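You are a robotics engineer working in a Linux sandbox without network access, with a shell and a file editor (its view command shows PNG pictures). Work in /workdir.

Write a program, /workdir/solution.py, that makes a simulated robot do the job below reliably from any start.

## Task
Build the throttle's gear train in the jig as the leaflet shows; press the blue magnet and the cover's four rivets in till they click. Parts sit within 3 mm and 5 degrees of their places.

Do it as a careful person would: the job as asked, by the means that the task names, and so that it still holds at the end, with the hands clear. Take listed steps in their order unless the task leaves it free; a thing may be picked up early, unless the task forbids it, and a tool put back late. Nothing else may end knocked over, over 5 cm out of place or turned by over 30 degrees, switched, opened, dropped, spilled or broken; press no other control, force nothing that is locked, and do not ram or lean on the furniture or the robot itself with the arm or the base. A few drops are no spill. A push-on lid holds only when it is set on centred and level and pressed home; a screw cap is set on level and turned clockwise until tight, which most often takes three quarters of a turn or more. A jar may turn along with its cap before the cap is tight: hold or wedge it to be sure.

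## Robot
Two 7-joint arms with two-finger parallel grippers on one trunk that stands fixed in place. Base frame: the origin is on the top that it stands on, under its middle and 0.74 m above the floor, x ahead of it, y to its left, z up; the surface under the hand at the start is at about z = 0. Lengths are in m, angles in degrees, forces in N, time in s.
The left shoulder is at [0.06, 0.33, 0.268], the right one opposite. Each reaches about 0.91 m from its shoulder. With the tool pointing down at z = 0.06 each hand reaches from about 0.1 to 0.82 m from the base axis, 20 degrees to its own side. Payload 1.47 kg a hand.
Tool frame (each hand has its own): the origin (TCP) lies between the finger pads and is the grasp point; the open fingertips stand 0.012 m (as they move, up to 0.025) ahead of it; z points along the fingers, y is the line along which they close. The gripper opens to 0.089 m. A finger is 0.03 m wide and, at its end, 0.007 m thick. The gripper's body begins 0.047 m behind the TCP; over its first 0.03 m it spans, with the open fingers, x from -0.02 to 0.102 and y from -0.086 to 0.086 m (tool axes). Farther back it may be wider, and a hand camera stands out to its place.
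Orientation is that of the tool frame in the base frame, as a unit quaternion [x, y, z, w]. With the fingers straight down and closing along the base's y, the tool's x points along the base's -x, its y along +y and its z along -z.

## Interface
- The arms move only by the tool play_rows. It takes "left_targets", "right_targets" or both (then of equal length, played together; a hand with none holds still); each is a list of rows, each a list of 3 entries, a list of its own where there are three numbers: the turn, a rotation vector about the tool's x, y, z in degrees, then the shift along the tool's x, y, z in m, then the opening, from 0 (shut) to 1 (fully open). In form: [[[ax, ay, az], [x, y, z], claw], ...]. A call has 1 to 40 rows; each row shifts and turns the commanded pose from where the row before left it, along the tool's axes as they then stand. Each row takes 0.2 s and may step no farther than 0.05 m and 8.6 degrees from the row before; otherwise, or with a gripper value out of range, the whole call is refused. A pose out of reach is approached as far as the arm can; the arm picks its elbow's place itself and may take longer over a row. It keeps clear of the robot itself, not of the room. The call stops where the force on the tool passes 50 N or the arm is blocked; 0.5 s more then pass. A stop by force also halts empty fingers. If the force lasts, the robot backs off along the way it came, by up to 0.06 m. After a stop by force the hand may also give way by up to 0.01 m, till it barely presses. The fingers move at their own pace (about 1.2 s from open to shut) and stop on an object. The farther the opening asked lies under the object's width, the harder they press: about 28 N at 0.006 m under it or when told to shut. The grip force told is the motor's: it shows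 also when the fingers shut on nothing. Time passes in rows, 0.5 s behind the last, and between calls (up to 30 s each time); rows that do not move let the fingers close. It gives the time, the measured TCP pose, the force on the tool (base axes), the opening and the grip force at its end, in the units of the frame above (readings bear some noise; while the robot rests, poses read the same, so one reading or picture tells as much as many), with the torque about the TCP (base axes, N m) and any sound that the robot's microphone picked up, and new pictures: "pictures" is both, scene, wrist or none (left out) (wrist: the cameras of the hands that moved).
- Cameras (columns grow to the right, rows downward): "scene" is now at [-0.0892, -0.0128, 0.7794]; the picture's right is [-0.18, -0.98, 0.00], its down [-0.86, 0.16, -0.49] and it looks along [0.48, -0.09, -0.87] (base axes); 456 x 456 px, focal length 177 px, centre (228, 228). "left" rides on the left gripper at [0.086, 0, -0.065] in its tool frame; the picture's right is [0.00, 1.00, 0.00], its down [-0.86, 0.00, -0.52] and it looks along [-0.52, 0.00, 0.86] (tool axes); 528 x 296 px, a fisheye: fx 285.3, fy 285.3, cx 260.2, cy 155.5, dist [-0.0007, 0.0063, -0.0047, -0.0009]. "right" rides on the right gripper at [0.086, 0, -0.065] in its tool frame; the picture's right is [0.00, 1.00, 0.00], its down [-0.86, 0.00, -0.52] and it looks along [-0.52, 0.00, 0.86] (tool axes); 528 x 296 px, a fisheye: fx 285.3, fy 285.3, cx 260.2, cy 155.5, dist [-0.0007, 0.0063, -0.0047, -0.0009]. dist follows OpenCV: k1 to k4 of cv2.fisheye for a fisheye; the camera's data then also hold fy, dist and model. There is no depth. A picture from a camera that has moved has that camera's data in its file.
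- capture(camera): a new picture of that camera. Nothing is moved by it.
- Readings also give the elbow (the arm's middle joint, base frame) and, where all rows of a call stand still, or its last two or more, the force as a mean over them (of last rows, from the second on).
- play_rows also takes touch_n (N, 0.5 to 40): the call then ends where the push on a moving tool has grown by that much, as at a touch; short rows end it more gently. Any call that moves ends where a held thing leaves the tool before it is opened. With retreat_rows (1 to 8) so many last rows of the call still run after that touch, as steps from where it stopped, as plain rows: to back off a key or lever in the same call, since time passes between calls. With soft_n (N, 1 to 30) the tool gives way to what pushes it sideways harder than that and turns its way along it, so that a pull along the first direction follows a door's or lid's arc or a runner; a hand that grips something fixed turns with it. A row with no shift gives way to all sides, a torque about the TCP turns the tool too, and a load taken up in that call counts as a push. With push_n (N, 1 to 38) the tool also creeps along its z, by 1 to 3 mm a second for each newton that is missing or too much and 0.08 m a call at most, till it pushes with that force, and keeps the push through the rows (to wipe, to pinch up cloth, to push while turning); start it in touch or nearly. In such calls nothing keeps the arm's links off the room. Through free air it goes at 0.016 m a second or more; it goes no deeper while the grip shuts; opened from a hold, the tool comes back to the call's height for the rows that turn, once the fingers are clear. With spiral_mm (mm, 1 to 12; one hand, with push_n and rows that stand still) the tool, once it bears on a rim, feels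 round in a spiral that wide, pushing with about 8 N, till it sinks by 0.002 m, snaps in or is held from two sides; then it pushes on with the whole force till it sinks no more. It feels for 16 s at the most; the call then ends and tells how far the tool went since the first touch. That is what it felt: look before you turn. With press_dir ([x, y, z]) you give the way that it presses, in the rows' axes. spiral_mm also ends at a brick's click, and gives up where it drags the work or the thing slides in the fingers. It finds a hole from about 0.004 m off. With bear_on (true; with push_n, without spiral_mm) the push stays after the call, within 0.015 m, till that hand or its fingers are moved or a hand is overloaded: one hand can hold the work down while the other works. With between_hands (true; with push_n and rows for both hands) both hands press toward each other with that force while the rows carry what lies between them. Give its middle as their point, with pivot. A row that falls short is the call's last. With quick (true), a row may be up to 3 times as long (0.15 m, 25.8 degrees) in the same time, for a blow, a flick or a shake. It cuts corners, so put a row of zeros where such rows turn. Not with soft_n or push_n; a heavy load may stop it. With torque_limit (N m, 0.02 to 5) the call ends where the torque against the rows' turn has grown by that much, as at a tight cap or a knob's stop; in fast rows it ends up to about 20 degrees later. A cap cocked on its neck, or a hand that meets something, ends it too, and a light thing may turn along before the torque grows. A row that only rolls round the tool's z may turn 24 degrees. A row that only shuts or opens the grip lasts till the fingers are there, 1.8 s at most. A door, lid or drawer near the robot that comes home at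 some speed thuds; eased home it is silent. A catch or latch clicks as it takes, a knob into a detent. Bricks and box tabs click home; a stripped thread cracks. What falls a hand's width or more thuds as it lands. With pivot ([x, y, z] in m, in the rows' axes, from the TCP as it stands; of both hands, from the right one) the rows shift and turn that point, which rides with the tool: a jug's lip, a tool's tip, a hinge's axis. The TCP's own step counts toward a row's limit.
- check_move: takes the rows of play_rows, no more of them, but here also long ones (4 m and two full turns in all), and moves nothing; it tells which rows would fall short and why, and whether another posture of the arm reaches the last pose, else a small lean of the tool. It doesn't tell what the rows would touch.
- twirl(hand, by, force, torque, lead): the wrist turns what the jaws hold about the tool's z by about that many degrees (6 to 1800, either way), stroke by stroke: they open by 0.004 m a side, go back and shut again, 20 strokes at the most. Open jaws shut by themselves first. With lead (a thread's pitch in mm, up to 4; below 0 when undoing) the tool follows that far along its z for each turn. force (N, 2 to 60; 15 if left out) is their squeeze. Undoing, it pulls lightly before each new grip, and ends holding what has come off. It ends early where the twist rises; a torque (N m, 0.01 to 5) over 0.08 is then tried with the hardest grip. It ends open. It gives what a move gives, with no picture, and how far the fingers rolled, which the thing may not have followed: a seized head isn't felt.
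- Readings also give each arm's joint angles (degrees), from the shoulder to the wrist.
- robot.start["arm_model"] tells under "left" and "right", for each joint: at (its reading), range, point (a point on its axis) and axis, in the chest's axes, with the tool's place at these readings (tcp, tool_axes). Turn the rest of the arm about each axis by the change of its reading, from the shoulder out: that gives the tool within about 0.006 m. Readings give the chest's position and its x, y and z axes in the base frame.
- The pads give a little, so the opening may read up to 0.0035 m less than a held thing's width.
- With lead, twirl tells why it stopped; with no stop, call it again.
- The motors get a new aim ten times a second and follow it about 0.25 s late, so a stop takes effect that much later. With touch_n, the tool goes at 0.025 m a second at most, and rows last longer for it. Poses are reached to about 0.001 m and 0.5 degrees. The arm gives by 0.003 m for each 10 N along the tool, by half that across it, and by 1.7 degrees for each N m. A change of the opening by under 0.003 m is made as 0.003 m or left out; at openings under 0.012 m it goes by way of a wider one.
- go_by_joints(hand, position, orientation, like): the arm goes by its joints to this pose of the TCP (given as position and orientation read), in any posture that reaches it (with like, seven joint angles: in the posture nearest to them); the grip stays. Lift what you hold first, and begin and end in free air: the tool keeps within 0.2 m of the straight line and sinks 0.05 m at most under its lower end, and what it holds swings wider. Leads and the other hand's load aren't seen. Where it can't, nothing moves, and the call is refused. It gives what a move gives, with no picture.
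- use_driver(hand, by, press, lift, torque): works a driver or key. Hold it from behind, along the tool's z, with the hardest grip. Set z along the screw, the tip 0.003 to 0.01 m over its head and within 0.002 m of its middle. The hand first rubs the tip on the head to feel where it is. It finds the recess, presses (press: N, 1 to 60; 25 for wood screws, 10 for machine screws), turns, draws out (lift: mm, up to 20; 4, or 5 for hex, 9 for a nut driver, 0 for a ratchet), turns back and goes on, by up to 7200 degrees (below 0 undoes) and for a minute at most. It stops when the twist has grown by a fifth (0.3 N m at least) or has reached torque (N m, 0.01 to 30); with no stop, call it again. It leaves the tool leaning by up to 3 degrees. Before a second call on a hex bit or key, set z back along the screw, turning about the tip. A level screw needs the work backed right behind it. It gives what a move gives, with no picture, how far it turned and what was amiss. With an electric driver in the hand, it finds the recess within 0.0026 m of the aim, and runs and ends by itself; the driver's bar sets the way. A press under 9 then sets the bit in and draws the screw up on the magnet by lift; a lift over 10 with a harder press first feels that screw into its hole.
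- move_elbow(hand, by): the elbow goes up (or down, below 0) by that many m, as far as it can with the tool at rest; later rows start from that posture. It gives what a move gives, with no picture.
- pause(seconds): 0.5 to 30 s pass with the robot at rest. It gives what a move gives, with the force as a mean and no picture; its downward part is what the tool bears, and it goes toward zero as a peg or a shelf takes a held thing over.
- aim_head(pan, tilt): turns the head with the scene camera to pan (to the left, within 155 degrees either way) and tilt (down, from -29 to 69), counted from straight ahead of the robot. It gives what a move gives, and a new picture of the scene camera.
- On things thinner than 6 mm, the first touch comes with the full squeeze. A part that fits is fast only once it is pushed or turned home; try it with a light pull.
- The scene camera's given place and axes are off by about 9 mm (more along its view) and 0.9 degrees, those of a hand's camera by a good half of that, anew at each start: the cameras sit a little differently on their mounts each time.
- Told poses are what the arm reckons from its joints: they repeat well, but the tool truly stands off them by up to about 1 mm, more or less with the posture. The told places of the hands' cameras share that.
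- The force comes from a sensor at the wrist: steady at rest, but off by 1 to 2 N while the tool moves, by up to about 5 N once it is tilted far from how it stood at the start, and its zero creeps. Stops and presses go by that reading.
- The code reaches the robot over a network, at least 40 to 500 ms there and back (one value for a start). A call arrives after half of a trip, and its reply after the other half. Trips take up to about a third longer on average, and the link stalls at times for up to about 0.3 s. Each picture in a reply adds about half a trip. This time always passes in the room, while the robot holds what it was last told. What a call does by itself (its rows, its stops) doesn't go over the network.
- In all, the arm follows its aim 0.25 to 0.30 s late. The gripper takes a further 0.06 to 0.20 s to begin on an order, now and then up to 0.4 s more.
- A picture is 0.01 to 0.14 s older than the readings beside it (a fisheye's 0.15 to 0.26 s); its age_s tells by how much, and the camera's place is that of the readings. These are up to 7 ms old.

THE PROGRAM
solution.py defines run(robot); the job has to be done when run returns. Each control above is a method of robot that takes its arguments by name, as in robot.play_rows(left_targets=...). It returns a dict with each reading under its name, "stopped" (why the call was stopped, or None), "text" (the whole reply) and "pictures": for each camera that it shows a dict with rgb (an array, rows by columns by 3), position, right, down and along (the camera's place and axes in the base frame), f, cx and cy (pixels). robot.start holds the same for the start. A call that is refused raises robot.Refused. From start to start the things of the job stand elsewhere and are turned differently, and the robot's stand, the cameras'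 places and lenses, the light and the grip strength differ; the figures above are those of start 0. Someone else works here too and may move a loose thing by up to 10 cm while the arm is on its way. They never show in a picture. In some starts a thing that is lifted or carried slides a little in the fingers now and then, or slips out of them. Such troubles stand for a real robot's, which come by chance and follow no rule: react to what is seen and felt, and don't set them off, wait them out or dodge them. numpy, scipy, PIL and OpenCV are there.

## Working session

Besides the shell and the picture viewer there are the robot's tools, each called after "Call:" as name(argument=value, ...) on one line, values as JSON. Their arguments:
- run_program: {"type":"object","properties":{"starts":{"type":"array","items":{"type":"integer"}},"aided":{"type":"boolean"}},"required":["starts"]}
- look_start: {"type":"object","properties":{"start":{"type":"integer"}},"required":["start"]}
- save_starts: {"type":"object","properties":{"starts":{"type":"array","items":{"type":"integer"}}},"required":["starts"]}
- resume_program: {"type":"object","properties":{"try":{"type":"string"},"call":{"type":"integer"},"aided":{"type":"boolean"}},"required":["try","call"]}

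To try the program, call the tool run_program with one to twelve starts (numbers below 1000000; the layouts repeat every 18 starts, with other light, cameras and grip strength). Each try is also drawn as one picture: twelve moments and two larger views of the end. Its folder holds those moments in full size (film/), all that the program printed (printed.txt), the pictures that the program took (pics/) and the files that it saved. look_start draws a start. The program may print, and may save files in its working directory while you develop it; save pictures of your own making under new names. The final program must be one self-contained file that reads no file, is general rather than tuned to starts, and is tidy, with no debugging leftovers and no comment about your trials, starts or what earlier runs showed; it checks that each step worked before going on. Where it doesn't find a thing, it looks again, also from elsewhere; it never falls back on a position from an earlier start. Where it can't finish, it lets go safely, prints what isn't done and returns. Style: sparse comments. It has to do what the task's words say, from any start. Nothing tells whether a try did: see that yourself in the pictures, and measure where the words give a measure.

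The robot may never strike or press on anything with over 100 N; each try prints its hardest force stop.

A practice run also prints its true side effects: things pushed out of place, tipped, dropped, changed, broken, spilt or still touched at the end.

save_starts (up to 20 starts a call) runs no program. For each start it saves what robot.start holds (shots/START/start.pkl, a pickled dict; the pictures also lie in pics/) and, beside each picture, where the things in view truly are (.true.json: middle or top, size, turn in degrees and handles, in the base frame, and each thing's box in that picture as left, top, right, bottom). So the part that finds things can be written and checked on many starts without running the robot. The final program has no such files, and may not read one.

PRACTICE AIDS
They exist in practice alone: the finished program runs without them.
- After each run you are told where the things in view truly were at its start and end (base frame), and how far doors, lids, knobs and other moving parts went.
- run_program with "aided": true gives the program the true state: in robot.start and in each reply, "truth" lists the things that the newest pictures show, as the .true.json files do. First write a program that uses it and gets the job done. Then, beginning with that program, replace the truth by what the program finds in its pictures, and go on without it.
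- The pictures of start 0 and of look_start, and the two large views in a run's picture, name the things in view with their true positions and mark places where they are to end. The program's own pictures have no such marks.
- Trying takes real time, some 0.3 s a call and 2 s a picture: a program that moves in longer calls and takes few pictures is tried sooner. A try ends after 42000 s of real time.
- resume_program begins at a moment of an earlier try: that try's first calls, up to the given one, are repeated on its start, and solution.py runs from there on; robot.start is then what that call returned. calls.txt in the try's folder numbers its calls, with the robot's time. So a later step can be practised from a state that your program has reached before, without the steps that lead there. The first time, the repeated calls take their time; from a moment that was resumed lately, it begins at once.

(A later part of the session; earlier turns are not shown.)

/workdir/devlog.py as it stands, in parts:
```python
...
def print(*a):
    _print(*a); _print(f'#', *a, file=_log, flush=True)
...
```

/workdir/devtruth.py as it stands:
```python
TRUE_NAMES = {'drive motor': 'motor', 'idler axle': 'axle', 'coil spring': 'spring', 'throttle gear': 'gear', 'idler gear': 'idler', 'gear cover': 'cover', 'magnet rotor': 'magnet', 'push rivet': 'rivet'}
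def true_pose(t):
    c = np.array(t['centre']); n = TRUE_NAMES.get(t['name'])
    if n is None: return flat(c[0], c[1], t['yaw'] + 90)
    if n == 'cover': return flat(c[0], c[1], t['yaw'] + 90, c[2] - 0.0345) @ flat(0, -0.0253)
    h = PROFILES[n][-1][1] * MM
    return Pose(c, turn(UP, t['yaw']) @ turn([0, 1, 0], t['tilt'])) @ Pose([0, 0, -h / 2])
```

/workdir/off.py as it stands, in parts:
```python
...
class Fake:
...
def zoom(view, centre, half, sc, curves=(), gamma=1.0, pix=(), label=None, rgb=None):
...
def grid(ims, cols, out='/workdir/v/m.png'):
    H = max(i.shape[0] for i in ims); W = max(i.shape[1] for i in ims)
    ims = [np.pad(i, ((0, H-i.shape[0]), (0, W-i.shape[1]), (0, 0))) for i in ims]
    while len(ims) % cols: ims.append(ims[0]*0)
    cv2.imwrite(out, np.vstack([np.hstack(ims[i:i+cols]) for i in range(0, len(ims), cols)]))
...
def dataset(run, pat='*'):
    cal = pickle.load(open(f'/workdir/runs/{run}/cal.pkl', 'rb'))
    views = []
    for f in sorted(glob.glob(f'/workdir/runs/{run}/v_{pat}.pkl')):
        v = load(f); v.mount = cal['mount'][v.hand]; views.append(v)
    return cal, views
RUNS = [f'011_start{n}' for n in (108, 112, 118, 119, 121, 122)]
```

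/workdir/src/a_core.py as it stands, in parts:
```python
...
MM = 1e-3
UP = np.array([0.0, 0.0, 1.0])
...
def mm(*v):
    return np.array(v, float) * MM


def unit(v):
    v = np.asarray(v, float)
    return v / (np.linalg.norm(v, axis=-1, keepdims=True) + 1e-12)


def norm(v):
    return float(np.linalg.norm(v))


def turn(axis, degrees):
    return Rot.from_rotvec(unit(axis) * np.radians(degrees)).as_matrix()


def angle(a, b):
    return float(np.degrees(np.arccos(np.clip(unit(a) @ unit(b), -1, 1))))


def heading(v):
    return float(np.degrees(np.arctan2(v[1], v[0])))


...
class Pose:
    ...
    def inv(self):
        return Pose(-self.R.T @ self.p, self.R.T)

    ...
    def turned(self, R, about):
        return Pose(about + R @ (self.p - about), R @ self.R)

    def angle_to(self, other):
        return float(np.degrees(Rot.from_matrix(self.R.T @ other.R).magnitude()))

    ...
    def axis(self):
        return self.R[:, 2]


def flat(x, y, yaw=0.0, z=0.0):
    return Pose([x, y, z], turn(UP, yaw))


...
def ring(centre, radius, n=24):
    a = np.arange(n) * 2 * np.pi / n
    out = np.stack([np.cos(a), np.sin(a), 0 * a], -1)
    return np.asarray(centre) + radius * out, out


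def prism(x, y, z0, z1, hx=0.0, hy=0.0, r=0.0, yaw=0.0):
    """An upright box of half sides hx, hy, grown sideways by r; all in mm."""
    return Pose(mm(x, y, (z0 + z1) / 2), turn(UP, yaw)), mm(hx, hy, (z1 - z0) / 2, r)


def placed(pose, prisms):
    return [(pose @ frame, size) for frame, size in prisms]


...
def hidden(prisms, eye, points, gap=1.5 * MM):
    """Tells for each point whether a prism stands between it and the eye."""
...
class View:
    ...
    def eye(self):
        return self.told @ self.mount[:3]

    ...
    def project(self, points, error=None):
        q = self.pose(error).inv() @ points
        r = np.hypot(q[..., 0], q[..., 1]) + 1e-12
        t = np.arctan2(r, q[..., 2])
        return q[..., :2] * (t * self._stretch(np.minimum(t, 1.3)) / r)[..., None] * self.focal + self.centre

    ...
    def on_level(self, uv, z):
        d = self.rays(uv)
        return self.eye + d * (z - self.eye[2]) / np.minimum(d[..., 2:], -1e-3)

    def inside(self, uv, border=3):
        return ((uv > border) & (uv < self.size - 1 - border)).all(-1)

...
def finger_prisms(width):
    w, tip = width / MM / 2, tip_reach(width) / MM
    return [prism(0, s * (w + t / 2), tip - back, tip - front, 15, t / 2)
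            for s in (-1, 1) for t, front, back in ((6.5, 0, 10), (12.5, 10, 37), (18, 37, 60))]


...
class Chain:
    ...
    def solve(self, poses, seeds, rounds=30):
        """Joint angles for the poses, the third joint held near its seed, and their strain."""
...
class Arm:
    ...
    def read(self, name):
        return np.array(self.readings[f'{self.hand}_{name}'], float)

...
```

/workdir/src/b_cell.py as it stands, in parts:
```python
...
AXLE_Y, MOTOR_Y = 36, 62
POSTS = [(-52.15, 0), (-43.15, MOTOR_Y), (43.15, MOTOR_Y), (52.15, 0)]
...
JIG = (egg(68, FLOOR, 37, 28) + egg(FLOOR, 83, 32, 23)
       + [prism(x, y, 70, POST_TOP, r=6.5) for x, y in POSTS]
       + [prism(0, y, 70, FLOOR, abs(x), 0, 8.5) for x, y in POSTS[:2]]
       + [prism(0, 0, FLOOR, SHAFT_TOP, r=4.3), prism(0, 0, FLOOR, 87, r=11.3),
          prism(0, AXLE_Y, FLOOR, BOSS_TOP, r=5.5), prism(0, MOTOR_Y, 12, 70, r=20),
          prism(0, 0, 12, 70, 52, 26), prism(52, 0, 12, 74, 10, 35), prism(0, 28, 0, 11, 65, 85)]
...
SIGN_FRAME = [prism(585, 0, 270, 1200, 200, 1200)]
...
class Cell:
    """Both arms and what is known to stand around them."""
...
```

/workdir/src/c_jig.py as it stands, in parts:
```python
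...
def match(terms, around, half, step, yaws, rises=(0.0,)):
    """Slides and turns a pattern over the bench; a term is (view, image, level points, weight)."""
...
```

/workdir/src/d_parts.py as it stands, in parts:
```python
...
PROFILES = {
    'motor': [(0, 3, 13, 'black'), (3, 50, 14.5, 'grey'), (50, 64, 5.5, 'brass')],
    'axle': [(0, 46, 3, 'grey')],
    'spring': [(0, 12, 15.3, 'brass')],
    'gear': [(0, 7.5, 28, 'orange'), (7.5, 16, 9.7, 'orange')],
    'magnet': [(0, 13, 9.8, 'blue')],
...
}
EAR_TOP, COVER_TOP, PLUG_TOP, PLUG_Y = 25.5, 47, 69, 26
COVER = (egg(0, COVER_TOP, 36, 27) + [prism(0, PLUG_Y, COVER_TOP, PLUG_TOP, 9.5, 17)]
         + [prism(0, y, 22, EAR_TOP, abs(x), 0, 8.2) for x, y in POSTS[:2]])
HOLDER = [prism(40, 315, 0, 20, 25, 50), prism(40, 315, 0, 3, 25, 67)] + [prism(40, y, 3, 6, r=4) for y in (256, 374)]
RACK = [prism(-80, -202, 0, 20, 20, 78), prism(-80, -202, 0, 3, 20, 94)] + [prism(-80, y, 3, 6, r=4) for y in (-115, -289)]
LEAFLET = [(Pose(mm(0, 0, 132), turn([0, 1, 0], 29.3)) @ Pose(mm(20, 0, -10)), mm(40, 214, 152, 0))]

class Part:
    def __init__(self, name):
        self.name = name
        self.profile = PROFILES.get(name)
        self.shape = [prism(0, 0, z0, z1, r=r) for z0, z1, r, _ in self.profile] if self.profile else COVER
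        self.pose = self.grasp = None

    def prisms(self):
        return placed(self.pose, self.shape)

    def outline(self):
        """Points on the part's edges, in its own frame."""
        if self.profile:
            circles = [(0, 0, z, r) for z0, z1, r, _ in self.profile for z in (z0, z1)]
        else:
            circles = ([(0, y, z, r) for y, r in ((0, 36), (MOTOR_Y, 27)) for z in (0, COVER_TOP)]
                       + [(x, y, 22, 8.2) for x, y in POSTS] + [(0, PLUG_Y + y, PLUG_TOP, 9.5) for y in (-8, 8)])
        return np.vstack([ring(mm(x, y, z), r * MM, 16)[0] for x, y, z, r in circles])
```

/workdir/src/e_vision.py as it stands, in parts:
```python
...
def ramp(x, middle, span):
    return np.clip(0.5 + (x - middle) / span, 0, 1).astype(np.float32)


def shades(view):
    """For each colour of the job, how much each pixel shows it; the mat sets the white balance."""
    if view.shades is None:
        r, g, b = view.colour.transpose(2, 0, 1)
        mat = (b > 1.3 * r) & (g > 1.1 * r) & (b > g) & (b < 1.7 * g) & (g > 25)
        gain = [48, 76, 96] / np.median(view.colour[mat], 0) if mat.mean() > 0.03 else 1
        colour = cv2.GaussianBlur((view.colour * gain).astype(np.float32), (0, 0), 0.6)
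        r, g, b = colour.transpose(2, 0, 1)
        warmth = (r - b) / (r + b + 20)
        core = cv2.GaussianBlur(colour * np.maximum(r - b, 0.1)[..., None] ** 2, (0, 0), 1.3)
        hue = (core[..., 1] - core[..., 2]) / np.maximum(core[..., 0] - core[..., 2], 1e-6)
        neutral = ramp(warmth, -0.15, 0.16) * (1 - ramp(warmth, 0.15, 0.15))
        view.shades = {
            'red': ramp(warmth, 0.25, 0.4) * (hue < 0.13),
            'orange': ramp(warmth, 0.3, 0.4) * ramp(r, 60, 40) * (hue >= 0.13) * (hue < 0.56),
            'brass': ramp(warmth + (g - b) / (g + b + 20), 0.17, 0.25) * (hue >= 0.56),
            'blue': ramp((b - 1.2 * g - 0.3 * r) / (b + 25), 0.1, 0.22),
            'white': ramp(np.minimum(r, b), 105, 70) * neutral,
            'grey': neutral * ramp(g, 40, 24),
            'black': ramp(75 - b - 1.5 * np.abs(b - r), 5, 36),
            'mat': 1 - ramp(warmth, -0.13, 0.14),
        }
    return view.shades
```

View /workdir/v/m.png

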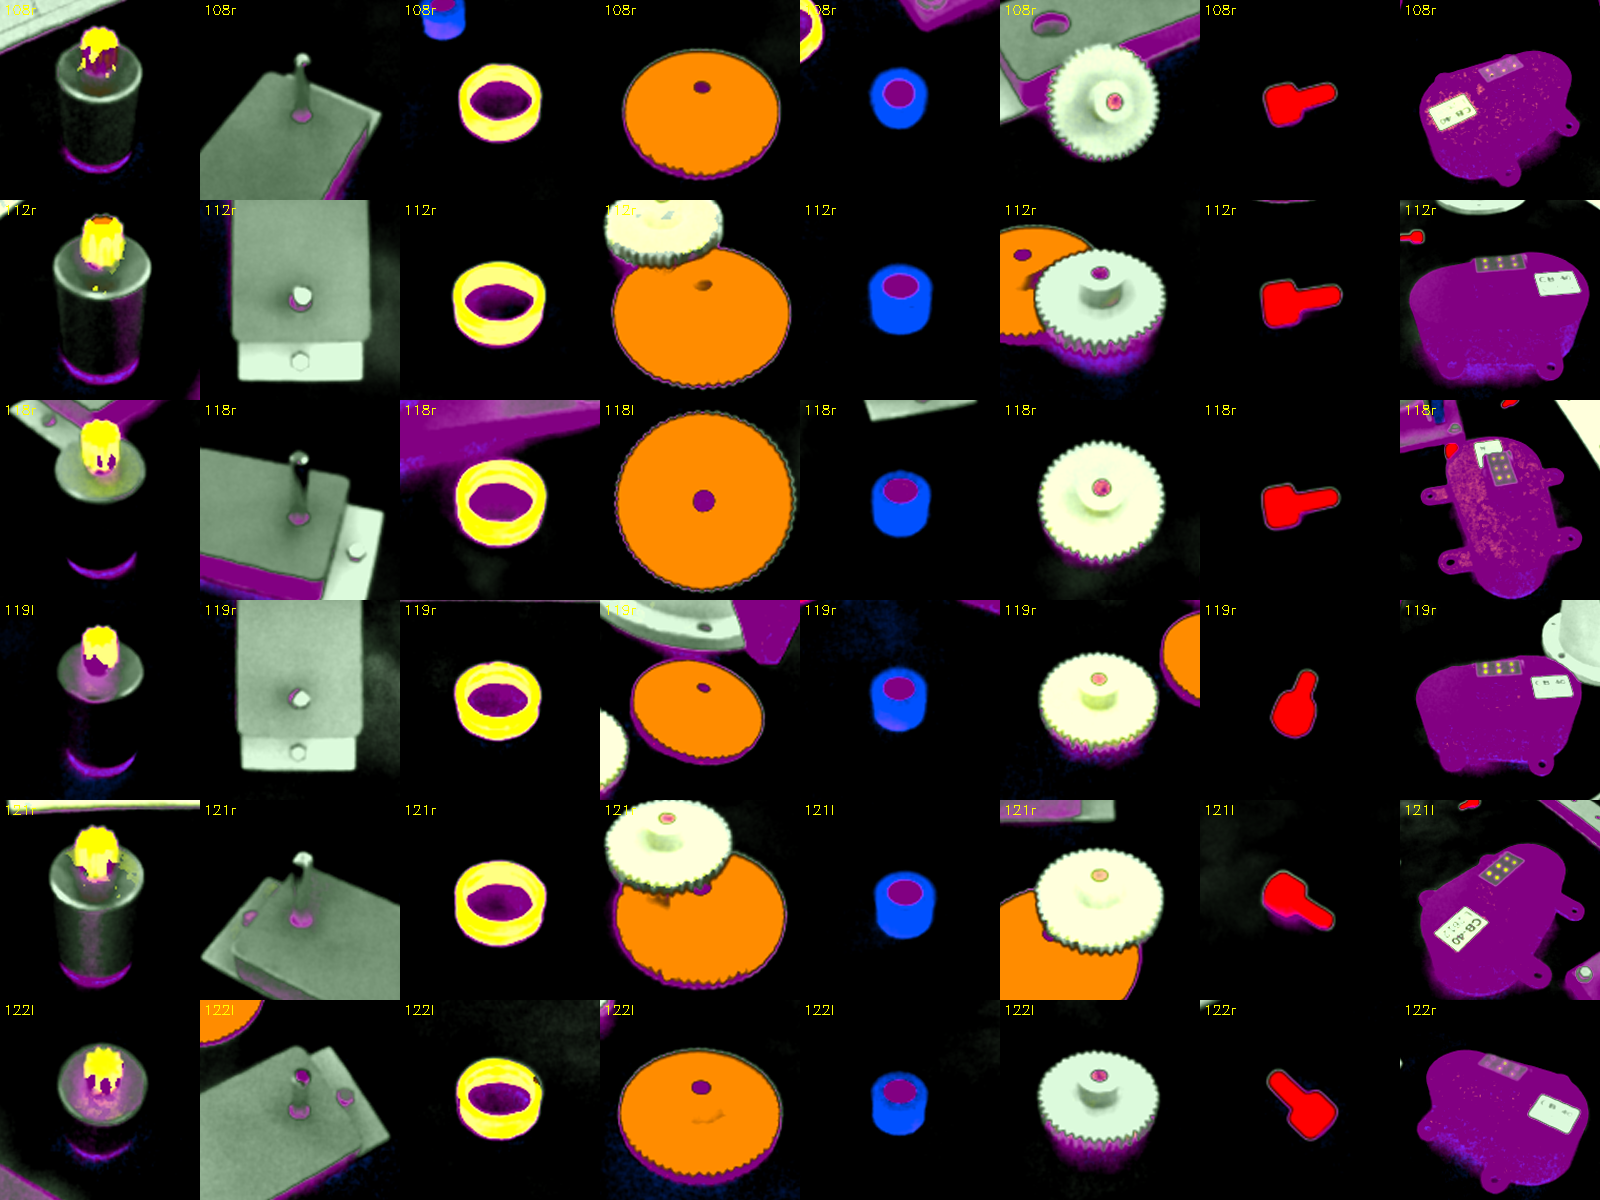

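View /workdir/v/m2.png

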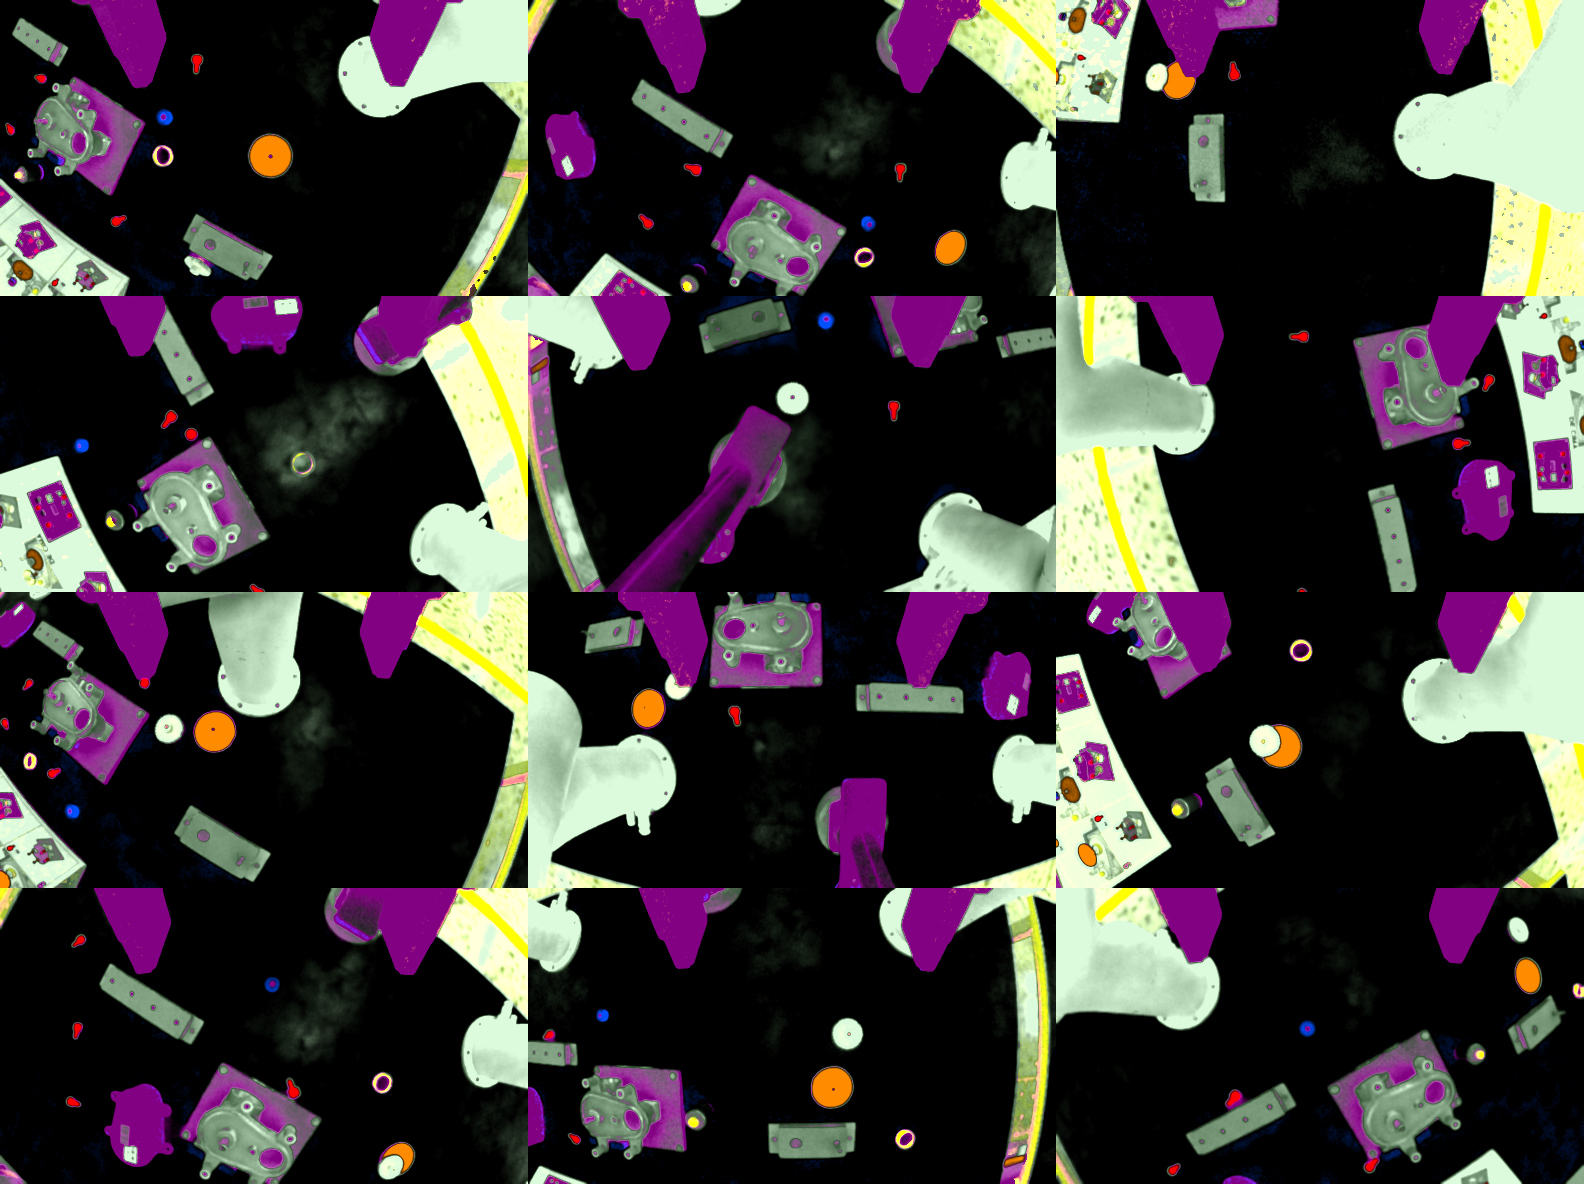

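```bash
cd /workdir && python3 - <<'EOF'
s = open('src/e_vision.py').read()
s = s.replace("""(hue >= 0.13) * (hue < 0.56)""", """(hue >= 0.13) * (hue < 0.54)""")
s = s.replace("""ramp(warmth + (g - b) / (g + b + 20), 0.17, 0.25) * (hue >= 0.56)""", """ramp((r + g - 2 * b) / (r + g + 2 * b + 60), 0.11, 0.12) * ramp(b, 115, -30) * (hue >= 0.54)""")
s += '''

def fill(image, uv, value, scale=1):
    corners = np.rint(((np.clip(uv, -3000, 3000) + 0.5) * scale - 0.5) * 16).astype(np.int32)
    cv2.fillConvexPoly(image, cv2.convexHull(corners), value, cv2.LINE_8, 4)


def silhouette(view, prisms, grow=0.0):
    """The pixels that the prisms cover."""
    mask = np.zeros(view.grey.shape, np.uint8)
    around = np.round(ring((0, 0, 0), 1, 16)[1], 9)
    for frame, size in prisms:
        rim = np.sign(around) * size[:3] + around * (size[3] + grow)
        points = frame @ np.vstack([rim + UP * f * (size[2] + grow) for f in np.linspace(-1, 1, 5)])
        ahead = unit(points - view.eye) @ view.told.axis > 0.05
        if ahead.sum() > 2:
            fill(mask, view.project(points[ahead]), 1)
    return mask > 0


def finger_mask(view):
    near = silhouette(view, placed(view.tool, finger_prisms(view.width)), 3 * MM)
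    dark = cv2.dilate((shades(view)['black'] > 0.5).astype(np.uint8), np.ones((3, 3))) > 0
    return near & dark


class Sighting:
    """The piece of a picture around a part, to be compared with drawings of that part."""

    def __init__(self, view, part, pose, solids, margin=8 * MM):
        self.view, self.part = view, part
        outline = pose @ part.outline()
        uv = view.project(outline)
        self.pixel = norm(outline.mean(0) - view.eye) / view.focal[0]
        self.low = np.clip(uv.min(0) - margin / self.pixel - 3, 0, view.size - 4).astype(int)
        high = np.clip(uv.max(0) + margin / self.pixel + 4, self.low + 4, view.size).astype(int)
        box = np.s_[self.low[1]:high[1], self.low[0]:high[0]]
        self.seen = np.dstack([shades(view)[colour][box] for colour in part.colours])
        probes = 0.85 * outline + 0.15 * outline.mean(0)
        middle = unit(outline.mean(0) - view.eye)
        solids = [(frame, size) for frame, size in solids
                  if norm(np.cross(frame.p - view.eye, middle)) < norm(size[:3]) + size[3] + 0.12]
        front = [solid for solid in solids if hidden([solid], view.eye, probes[::3]).any()]
        weight = 1.0 - (silhouette(view, front, MM) | finger_mask(view))[box]
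        behind = silhouette(view, solids, 1.5 * MM)[box]
        self.weight = np.dstack([weight * (1 - 0.8 * behind * (colour in PLAIN)) for colour in part.colours])
        self.weight = self.weight.astype(np.float32)
        self.scale = 4 if weight.size < 6000 else 3 if weight.size < 20000 else 2
        self.share = float(view.inside(uv).mean() * self.mean(self.weight[..., :1], self.draw(pose).max(2, keepdims=True)))

    @staticmethod
    def mean(values, weights):
        return (values * weights).sum() / (weights.sum() + 1e-6)

    def draw(self, pose):
        h, w, n = self.seen.shape
        image = np.zeros((h * self.scale, w * self.scale, n), np.uint8)
        faces = self.part.faces(pose.inv() @ self.view.eye)
        uv = self.view.project(pose @ np.vstack([face[0] for face in faces])) - self.low
        for (_, colour, amount), corners in zip(faces, np.split(uv, np.cumsum([len(face[0]) for face in faces]))):
            if colour == 'through':
                ends = [cv2.convexHull(end.astype(np.float32)) for end in np.split(corners, 2)]
                area, corners = cv2.intersectConvexConvex(*ends)
                if area <= 0:
                    continue
            fill(image, corners.reshape(-1, 2), [255 * amount * (c == colour) for c in self.part.colours], self.scale)
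        return cv2.resize(image, (w, h), interpolation=cv2.INTER_AREA).reshape(h, w, n) / np.float32(255)

    def residual(self, pose, blur):
        stride = max(1, int(blur * 1.3))
        return cv2.GaussianBlur((self.draw(pose) - self.seen) * self.weight, (0, 0), blur)[::stride, ::stride].ravel()

    def likeness(self, pose):
        """Overlap and total of drawing and picture near the part."""
        drawn = cv2.GaussianBlur(self.draw(pose), (0, 0), 0.8).reshape(self.seen.shape)
        near = cv2.dilate((drawn.max(2) > 0.1).astype(np.uint8), np.ones((3, 3)), iterations=int(3 * MM / self.pixel) + 1)
        w = self.weight ** 2 * near[..., None]
        return np.array([2 * (w * drawn * self.seen).sum(), (w * (drawn ** 2 + self.seen ** 2)).sum() + 4])

    def slide(self, pose, reach):
        """The pose shifted along the bench to where it matches best, and that match."""
        drawn, w = self.draw(pose), self.weight ** 2
        k = int(reach / self.pixel) + 1

        def correlate(a, b):
            return cv2.matchTemplate(cv2.copyMakeBorder(a, k, k, k, k, cv2.BORDER_CONSTANT), b, cv2.TM_CCORR)

        score = 2 * correlate(w * self.seen, drawn) - correlate(w, drawn ** 2)
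        row, column = np.unravel_index(score.argmax(), score.shape)
        middle = pose @ self.part.middle
        shift = self.view.on_level(self.view.project(middle) + [column - k, row - k], middle[2]) - middle
        return float(score.max()), pose.moved(shift)


def likeness(sightings, pose):
    overlap, total = sum(s.likeness(pose) for s in sightings)
    return overlap / total


def fit(sightings, vary, spreads, blurs=(2.0, 0.9)):
    """The best pose of the family vary(x), where x is in mm or degrees and expected within spreads."""
    x, prior = np.zeros(len(spreads)), 1 / np.array(spreads, float)
    for blur in blurs:
        def residual(x):
            pose = vary(x)
            return np.concatenate([s.residual(pose, blur) for s in sightings] + [x * prior])

        r = residual(x)
        for _ in range(7):
            J = np.stack([(residual(x + d) - residual(x - d)) / 0.8 for d in 0.4 * np.eye(len(x))], 1)
            step = np.linalg.solve(J.T @ J, -J.T @ r)
            trials = [(residual(x + f * step), x + f * step) for f in (2.2, 1, 0.4)]
            better, moved = min(trials, key=lambda trial: trial[0] @ trial[0])
            if better @ better >= r @ r:
                break
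            r, x, change = better, moved, np.abs(moved - x).max()
            if change < 0.05 * blur:
                break
    return vary(x)


def nudged(part, pose, x, y, yaw=0.0, tilt=0.0, lift=0.0):
    """The pose shifted, turned and tipped about the part's middle, at the same height over the bench."""
    across = np.cross(UP, pose.axis) if abs(pose.axis[2]) < 0.999 else pose.R[:, 1]
    new = pose.turned(turn(UP, yaw) @ turn(across, tilt), pose @ part.middle)
    return new.moved(mm(x, y, lift) + UP * (part.lowest(pose) - part.lowest(new)))


def locate(part, views, spot, solids, reach=0.012):
    """Fits the part to the pictures near a spot; gives the likeness and the pose."""
    guesses = [pose.moved((spot - pose @ part.middle) * [1, 1, 0]) for pose in part.rests()]
    margin = reach + norm(part.middle) * 0.5
    sightings = [Sighting(view, part, guesses[0], solids, margin) for view in views]
    first = max(sightings, key=lambda s: s.share / s.pixel)
    if first.share < 0.1:
        return 0.0, guesses[0]
    slid = [first.slide(pose, reach) for pose in guesses]
    best = [pose for _, pose in sorted(slid, key=lambda pair: -pair[0])[:3]]
    if slid[0][1] not in best:
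        best.append(slid[0][1])
    found = []
    for pose in best:
        pose = fit(sightings, lambda x: nudged(part, pose, *x), [30, 30, 60], (2.0,))
        found.append((likeness(sightings, pose) + 0.012 * part.usual(pose), pose))
    pose = max(found, key=lambda pair: pair[0])[1]
    sightings = [Sighting(view, part, pose, solids) for view in views]
    rest = fit(sightings, lambda x: nudged(part, pose, *x), [30, 30, 60], (0.9,))
    score = likeness(sightings, rest)
    eyes = [view.eye - spot for view, s in zip(views, sightings) if s.share > 0.4]
    if score > 0.4 and any(angle(a, b) > 18 for a in eyes for b in eyes):
        free = fit(sightings, lambda x: rest.turned(Rot.from_rotvec(x[3:], degrees=True).as_matrix(),
                                                    rest @ part.middle).moved(x[:3] * MM), [30] * 6)
        odd = part.lowest(free) > 2.5 * MM or angle(free.axis, rest.axis) > 7
        if odd and part.lowest(free) > -2 * MM and 1 - likeness(sightings, free) < 0.7 * (1 - score):
            return likeness(sightings, free), free
    return score, rest
'''
open('src/e_vision.py', 'w').write(s)

s = open('src/d_parts.py').read()
s = s[:s.index('class Part:')]
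s = s.replace("EAR_TOP, COVER_TOP", """BORES = {'spring': (12.9, 12.9), 'gear': (4, 4), 'magnet': (4, 6.5), 'idler': (3.4, 3.4)}
# Tilts at which a round part can lie on the bench, the usual one first.
RESTS = {'motor': (0, 90, 180), 'axle': (90, 0), 'spring': (0, 90), 'gear': (0, 180, 155), 'magnet': (0, 180, 90),
         'idler': (0, 43, 180, 147), 'rivet': (90, 76, 110, 180)}
PLAIN = ('white', 'grey', 'black')
EAR_TOP, COVER_TOP""", 1)
s += '''def circle(x, y, z, r, n=20):
    return ring(mm(x, y, z), r * MM / np.cos(np.pi / n) ** 0.6, n)[0]


def oblong(x, y, z, hx, hy):
    return mm(*[(x + i * hx, y + j * hy, z) for i in (-1, 1) for j in (-1, 1)])


class Part:
    """A part of round profile; its frame lies in the middle of its foot."""

    def __init__(self, name):
        self.name, self.profile = name, PROFILES[name]
        self.height = self.profile[-1][1]
        self.middle = mm(0, 0, self.height / 2)
        self.colours = list(dict.fromkeys(section[3] for section in reversed(self.profile)))
        self.shape = [prism(0, 0, z0, z1, r=r) for z0, z1, r, _ in self.profile]
        self.rims = [(circle(0, 0, z0, r), circle(0, 0, z1, r)) for z0, z1, r, _ in self.profile]
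        self.pose = self.grasp = None
        self.fitted = False

    def prisms(self):
        return placed(self.pose, self.shape)

    def outline(self):
        return np.vstack([rim for pair in self.rims for rim in pair])

    def lowest(self, pose):
        sine = np.hypot(*pose.axis[:2])
        return pose.p[2] + MM * min(z * pose.axis[2] - r * sine for z0, z1, r, _ in self.profile for z in (z0, z1))

    def rests(self):
        poses = [Pose(R=turn(UP, yaw) @ turn([0, 1, 0], tilt)) for tilt in RESTS[self.name]
                 for yaw in (range(0, 360, 24) if tilt % 180 else [0])]
        return [pose.moved(-UP * self.lowest(pose)) for pose in poses]

    def usual(self, pose):
        return abs(angle(pose.axis, UP) - RESTS[self.name][0]) < 3

    def faces(self, eye):
        """Convex patches (points, colour, amount) as seen from the eye, the hindmost first."""
        level, out = eye[2] / MM, []
        for (z0, z1, _, colour), rims in sorted(zip(self.profile, self.rims),
                                                key=lambda s: -abs(level - (s[0][0] + s[0][1]) / 2)):
            out.append((np.vstack(rims), colour, {'grey': 0.35, 'white': 0.4}.get(colour, 1)))
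            if not z0 < level < z1:
                out.append((rims[int(level > z0)], colour, 1))
        if self.name in BORES and not 0 < level < self.height:
            ends = [circle(0, 0, z, r) for z, r in zip((0, self.height), BORES[self.name])]
            out.append((np.vstack(ends), 'through', 0) if self.name == 'spring' else (ends[int(level > 0)], None, 0))
        return out


class Cover(Part):
    """Its frame lies over the shaft, level with its lower edge."""

    def __init__(self):
        self.name, self.profile, self.colours = 'cover', None, ['black', 'white']
        self.height, self.middle, self.shape = PLUG_TOP, mm(0, PLUG_Y, 30), COVER
        self.rims = [np.vstack([circle(0, y, z, r, 32) for z in (0, COVER_TOP) for y, r in ((0, 36), (MOTOR_Y, 27))]),
                     np.vstack([oblong(0, PLUG_Y, z, 9.5, 17) for z in (COVER_TOP, PLUG_TOP)])]
        self.ears = [np.vstack([circle(f * x, y, z, 8.2, 14) for f in (0.6, 1) for z in (22, EAR_TOP)]) for x, y in POSTS]
        self.pose = self.grasp = None
        self.fitted = False

    def outline(self):
        return np.vstack([self.rims[0][::2], self.rims[1]] + [ear[28::2] for ear in self.ears])

    def lowest(self, pose):
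        return (pose @ self.outline())[:, 2].min()

    def rests(self):
        return [flat(0, 0, yaw) for yaw in range(0, 360, 15)]

    def usual(self, pose):
        return True

    def faces(self, eye):
        holes = [np.vstack([circle(x, y, z, 3.6, 12) for z in (22, EAR_TOP)]) for x, y in POSTS]
        return ([(ear, 'black', 1) for ear in self.ears] + [(hole, 'through', 0) for hole in holes]
                + [(self.rims[0], 'black', 1), (oblong(0, -13.9, COVER_TOP, 9.5, 14.4), 'white', 0.85),
                   (self.rims[1], 'black', 1)])
'''
open('src/d_parts.py', 'w').write(s)
EOF
cat >> off.py <<'EOF'
def make(n): return Cover() if n == 'cover' else Part(n)
def true_cell(run, cal, truth=None):
    cell = Cell(Fake(int(run.split('start')[1]))); cell.jig = Pose(*cal['jig']['right'])
    cell.fixtures = dict(jig=placed(cell.jig, JIG), racks=placed(cell.jig, HOLDER + RACK), sign=placed(cell.jig, SIGN_FRAME))
    for t in truth or cal['truth']:
        if t['name'] in TRUE_NAMES:
            p = make(TRUE_NAMES[t['name']]); p.pose = true_pose(t); p.c = np.array(t['centre']); p.t = t; cell.parts.append(p)
        else: cell.fixtures['leaflet'] = placed(true_pose(t), LEAFLET); cell.leaflet = true_pose(t)
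    return cell
EOF
cat > t3.py <<'EOF'
from off import *
import time
ims = []
for run in RUNS:
    cal, views = dataset(run, '*close'); cell = true_cell(run, cal)
    for p in sorted(cell.parts, key=lambda p: p.name):
        vs = [v for v in views if norm(v.project(p.c) - v.centre) < 25]
        if not vs or p.name == 'axle' or (sys.argv[1:] and p.name not in sys.argv): continue
        t0 = time.time()
        score, pose = locate(p, vs[:2], p.c + mm(4, -3, 0), cell.solids([p]))
        c = pose @ (p.middle if p.profile else mm(0, 25.3, 34.5))
        ax = pose.axis if p.profile else -pose.R[:, 1]
        print(run[-3:], f'{p.name:7}', len(vs), vs[0].hand[0], f'{score:.3f}', (c - p.c)*1e3, f'tilt {angle(pose.axis, UP):.0f}/{p.t["tilt"]} yaw {(heading(ax) - p.t["yaw"] + 180) % 360 - 180:.1f} {time.time()-t0:.1f}s')
        h = 95 if p.name == 'cover' else 60 if p.name in ('gear', 'motor', 'idler') else 36
        ims.append(zoom(vs[-1], p.c, h, 80/h, [pose @ p.outline()], gamma=0.7))
grid(ims, 10)
EOF
python3 t3.py
```

```text
108 cover   2 r 0.971 [ 1.02  0.08 -0.5 ] tilt 0/0 yaw -0.4 0.8s
108 gear    2 r 0.977 [1.05 0.17 0.  ] tilt 0/0 yaw -172.0 0.2s
108 idler   2 r 0.950 [2.32 0.22 1.24] tilt 147/42 yaw 17.8 0.3s
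108 magnet  2 r 0.951 [ 0.9   0.17 -0.5 ] tilt 0/0 yaw -11.0 0.2s
108 motor   2 r 0.871 [1.05 0.09 0.  ] tilt 0/0 yaw 82.0 0.4s
108 rivet   2 r 0.973 [ 0.99 -0.37 -0.  ] tilt 90/90 yaw 179.4 0.3s
108 rivet   2 r 0.965 [-0.15 -0.35 -0.  ] tilt 90/90 yaw 179.1 0.3s
108 rivet   2 r 0.970 [ 0.97 -0.33 -0.  ] tilt 90/90 yaw -180.0 0.2s
108 rivet   2 r 0.982 [ 0.04 -0.85 -0.  ] tilt 90/90 yaw 179.3 0.2s
108 spring  2 r 0.906 [ 0.68 -0.3   0.  ] tilt 0/0 yaw 151.0 0.2s
112 cover   2 r 0.966 [-0.01  0.04 -0.5 ] tilt 0/0 yaw -0.3 1.0s
112 gear    2 r 0.980 [-0.9  0.1  0. ] tilt 0/0 yaw 42.0 0.3s
112 idler   2 r 0.966 [ 0.86 -0.2  -0.5 ] tilt 0/0 yaw -4.0 0.3s
112 magnet  2 r 0.964 [ 0.29 -0.39 -0.5 ] tilt 0/0 yaw -55.0 0.2s
112 motor   2 r 0.788 [-0.45 -0.14 -0.  ] tilt 0/0 yaw -110.0 0.5s
112 rivet   2 r 0.982 [ 0.12 -0.79 -0.  ] tilt 90/90 yaw 179.8 0.3s
112 rivet   2 r 0.976 [ 0.37  0.34 -0.  ] tilt 90/90 yaw 179.7 0.3s
112 rivet   2 r 0.968 [ 0.42 -0.02  0.  ] tilt 180/180 yaw 98.7 0.3s
112 rivet   1 r 0.986 [ 0.04  0.35 -0.  ] tilt 90/90 yaw 179.8 0.2s
112 spring  2 r 0.904 [-0.19 -0.69  0.  ] tilt 0/0 yaw -91.0 0.2s
118 cover   2 r 0.964 [ 0.5   0.72 -0.5 ] tilt 0/0 yaw -0.1 0.9s
118 gear    1 l 0.993 [-1.39 -0.39  0.  ] tilt 180/0 yaw 136.4 0.1s
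118 idler   2 r 0.967 [-0.32 -0.11 -0.5 ] tilt 0/0 yaw -8.0 0.3s
118 magnet  2 r 0.932 [-0.05  0.03 -0.5 ] tilt 0/0 yaw -13.0 0.2s
118 motor   2 r 0.871 [-0.56  0.47  0.  ] tilt 0/0 yaw 94.0 0.4s
118 rivet   2 r 0.965 [-0.47 -0.46 -0.  ] tilt 90/90 yaw 179.9 0.3s
118 rivet   2 r 0.972 [ 0.25 -1.01 -0.  ] tilt 90/90 yaw -179.5 0.3s
118 rivet   2 r 0.975 [ 0.4  -0.92 -0.  ] tilt 90/90 yaw -179.6 0.2s
118 rivet   2 r 0.979 [ 1.09  0.33 -0.  ] tilt 90/90 yaw -179.0 0.2s
118 spring  2 r 0.956 [0.66 0.33 0.  ] tilt 0/0 yaw 32.0 0.2s
119 cover   2 r 0.968 [ 0.95 -0.03 -0.5 ] tilt 0/0 yaw 0.9 0.8s
119 idler   2 r 0.964 [ 0.75 -0.55 -0.5 ] tilt 0/0 yaw 102.0 0.3s
119 magnet  2 r 0.965 [-0.47 -0.77 -0.5 ] tilt 0/0 yaw -170.0 0.2s
119 motor   2 l 0.811 [0.65 0.5  0.  ] tilt 0/0 yaw 178.0 0.4s
119 rivet   2 r 0.973 [ 0.14 -0.66 -0.  ] tilt 90/90 yaw -179.9 0.3s
119 rivet   2 r 0.975 [ 0.5 -0.4 -0. ] tilt 90/90 yaw -179.4 0.2s
119 rivet   1 r 0.982 [ 0.22 -0.33 -0.  ] tilt 90/90 yaw -179.2 0.2s
119 rivet   2 r 0.980 [ 1.1  -0.11 -0.  ] tilt 90/90 yaw -179.3 0.2s
119 spring  2 r 0.940 [0.3  0.68 0.  ] tilt 0/0 yaw 105.0 0.2s
121 cover   2 l 0.955 [ 0.44  2.46 -0.5 ] tilt 0/0 yaw 0.1 1.0s
121 gear    2 r 0.979 [-0.52  1.06  0.  ] tilt 0/0 yaw 63.0 0.2s
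121 idler   2 r 0.912 [ 2.61 -2.07 -3.99] tilt 43/0 yaw 38.8 0.2s
121 magnet  2 l 0.961 [ 0.59  1.82 -0.5 ] tilt 0/0 yaw 86.0 0.2s
121 motor   2 r 0.853 [-0.84  1.13  0.  ] tilt 0/0 yaw -16.0 0.4s
121 rivet   2 l 0.958 [-0.08  1.12 -0.  ] tilt 90/90 yaw 178.9 0.3s
121 rivet   2 l 0.932 [-1.3   2.12 -0.  ] tilt 90/90 yaw -179.7 0.2s
121 rivet   2 l 0.964 [-0.2   1.19 -0.  ] tilt 90/90 yaw 180.0 0.2s
121 rivet   2 l 0.918 [-0.4   1.29 -0.  ] tilt 90/90 yaw 179.8 0.2s
121 spring  2 r 0.928 [-0.63  0.19  0.  ] tilt 0/0 yaw 76.0 0.2s
122 cover   2 r 0.957 [-0.41 -0.03 -0.5 ] tilt 0/0 yaw 0.3 0.9s
122 gear    2 l 0.976 [ 0.52 -0.81  0.  ] tilt 0/0 yaw 177.0 0.2s
122 idler   2 l 0.958 [ 0.17 -1.38 -0.5 ] tilt 0/0 yaw 74.0 0.3s
122 magnet  2 l 0.965 [ 0.23 -0.75 -0.5 ] tilt 0/0 yaw -5.0 0.2s
122 motor   2 l 0.725 [ 0.27 -0.15  0.  ] tilt 0/0 yaw -33.0 0.5s
122 rivet   2 r 0.964 [-1.04  0.96 -0.  ] tilt 90/90 yaw 179.5 0.3s
122 rivet   2 l 0.970 [ 0.87 -0.8  -0.  ] tilt 90/90 yaw 180.0 0.2s
122 rivet   2 l 0.971 [ 0.57  0.41 -0.  ] tilt 90/90 yaw 178.7 0.2s
122 rivet   2 l 0.934 [-0.04  0.76  1.02] tilt 110/109 yaw -38.4 0.3s
122 spring  2 l 0.914 [ 0.07 -1.39  0.  ] tilt 0/0 yaw -121.0 0.2s
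```

```bash
cd /workdir && python3 - <<'EOF'
s = open('src/e_vision.py').read()
s = s[:s.index('def locate(')] + '''def shifted(part, pose, x):
    return pose.turned(Rot.from_rotvec(x[3:], degrees=True).as_matrix(), pose @ part.middle).moved(x[:3] * MM)


def locate(part, views, spot, solids, reach=0.012):
    """Fits the part to the pictures near a spot; gives the likeness and the pose."""
    guesses = [pose.moved((spot - pose @ part.middle) * [1, 1, 0]) for pose in part.rests()]
    sightings = [Sighting(view, part, guesses[0], solids, reach + 0.5 * norm(part.middle)) for view in views]
    first = max(sightings, key=lambda s: s.share / s.pixel)
    if first.share < 0.1:
        return 0.0, guesses[0]
    eyes = [view.eye - spot for view, s in zip(views, sightings) if s.share > 0.3]
    stereo = any(angle(a, b) > 18 for a in eyes for b in eyes)
    starts = []
    for _, pose in sorted((first.slide(pose, reach) for pose in guesses), key=lambda pair: -pair[0]):
        alike = [p for p in starts if abs(p.axis[2] - pose.axis[2]) < 0.01]
        if len(alike) < 2 and all(p.angle_to(pose) > 60 for p in alike):
            starts.append(pose)
    rests = [fit(sightings, lambda x: nudged(part, pose, *x), [30, 30, 60], (2.0,)) for pose in starts]
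    rests.sort(key=lambda pose: (1 - likeness(sightings, pose)) * (0.75 if part.usual(pose) else 1))
    sightings = [Sighting(view, part, rests[0], solids) for view in views]
    best = fit(sightings, lambda x: nudged(part, rests[0], *x), [30, 30, 60], (0.9,))
    score = likeness(sightings, best)
    if score > 0.4 and stereo:
        bar = (1 - score) * (0.65 if part.usual(best) else 1)
        for pose in rests[:1 if score > 0.96 or not part.profile else 5]:
            free = fit(sightings, lambda x: shifted(part, pose, x), [30] * 6)
            odd = part.lowest(free) > 2.5 * MM or angle(free.axis, best.axis) > 7
            if odd and part.lowest(free) > -2 * MM and 1 - likeness(sightings, free) < bar:
                best, score = free, likeness(sightings, free)
                bar = 1 - score
    return score, best
'''
open('src/e_vision.py', 'w').write(s)
EOF
python3 t3.py idler gear motor magnet spring | cut -c1-90 | awk '{print}' | grep -v "tilt 0/0" ; python3 t3.py > v/t3.txt; grep rivet v/t3.txt | grep -v 90/90; grep idler v/t3.txt
```

```text
108 idler   2 r 0.949 [2.18 0.24 1.24] tilt 147/42 yaw 15.5 0.7s
118 gear    1 l 0.993 [-1.39 -0.39  0.  ] tilt 180/0 yaw 136.4 0.1s
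121 idler   2 r 0.971 [-1.24 -0.34  1.42] tilt 2/0 yaw 88.1 0.7s
112 rivet   2 r 0.968 [ 0.42 -0.02  0.  ] tilt 180/180 yaw 98.7 0.3s
122 rivet   2 l 0.941 [ 1.2  -0.3   5.41] tilt 144/109 yaw -45.6 0.5s
108 idler   2 r 0.949 [2.18 0.24 1.24] tilt 147/42 yaw 15.5 0.6s
112 idler   2 r 0.966 [ 0.86 -0.2  -0.5 ] tilt 0/0 yaw -4.0 0.4s
118 idler   2 r 0.967 [-0.32 -0.11 -0.5 ] tilt 0/0 yaw -8.0 0.4s
119 idler   2 r 0.964 [ 0.75 -0.55 -0.5 ] tilt 0/0 yaw 102.0 0.3s
121 idler   2 r 0.971 [-1.24 -0.34  1.42] tilt 2/0 yaw 88.1 0.6s
122 idler   2 l 0.958 [ 0.17 -1.38 -0.5 ] tilt 0/0 yaw 74.0 0.5s
```

View /workdir/v/m.png

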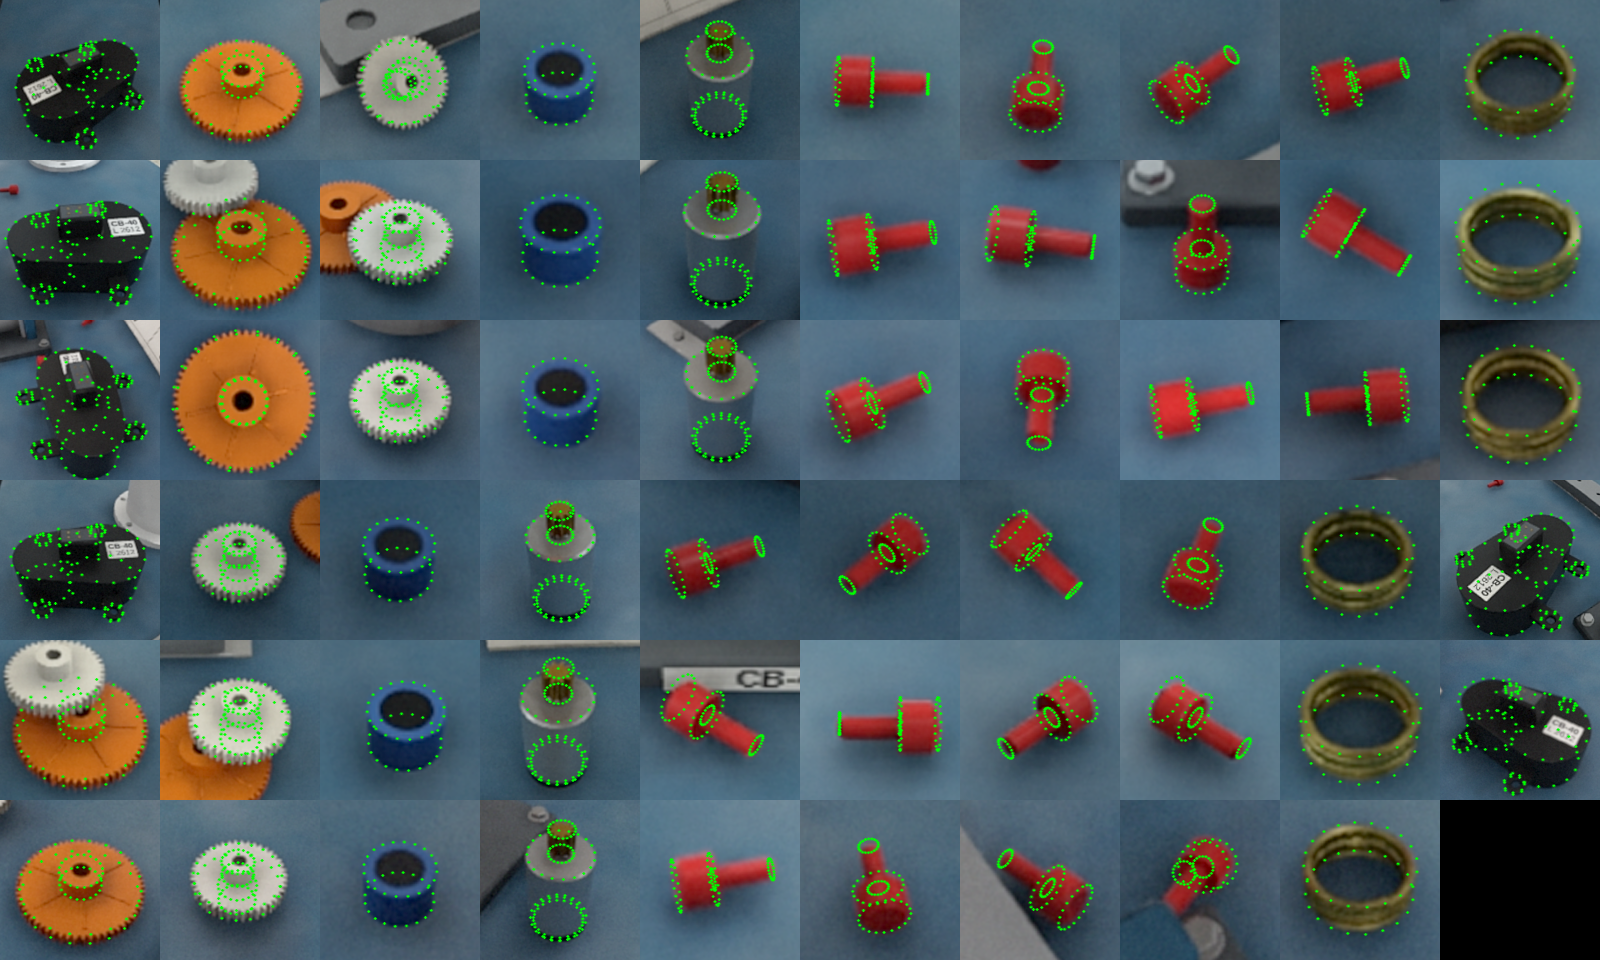

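```bash
cd /workdir && cat > t2.py <<'EOF'
from off import *
ims = []
for run, c, h in (('011_start108', mm(444,235,14), 30), ('011_start122', mm(437,-209,10), 45)):
    cal, views = dataset(run)
    vs = sorted([v for v in views if v.inside(v.project(c), 25)], key=lambda v: norm(v.eye-c))[:10]
    for v in vs:
        hh = h*MM/norm(v.eye-c)*285
        ims.append(zoom(v, c, hh, 155/hh, gamma=0.7, label=f'{v.name[:5]} az{heading(v.eye-c):.0f} sl{angle(v.eye-c, UP):.0f}'))
grid(ims, 5)
EOF
python3 t2.py
```

```text
(no output)
```

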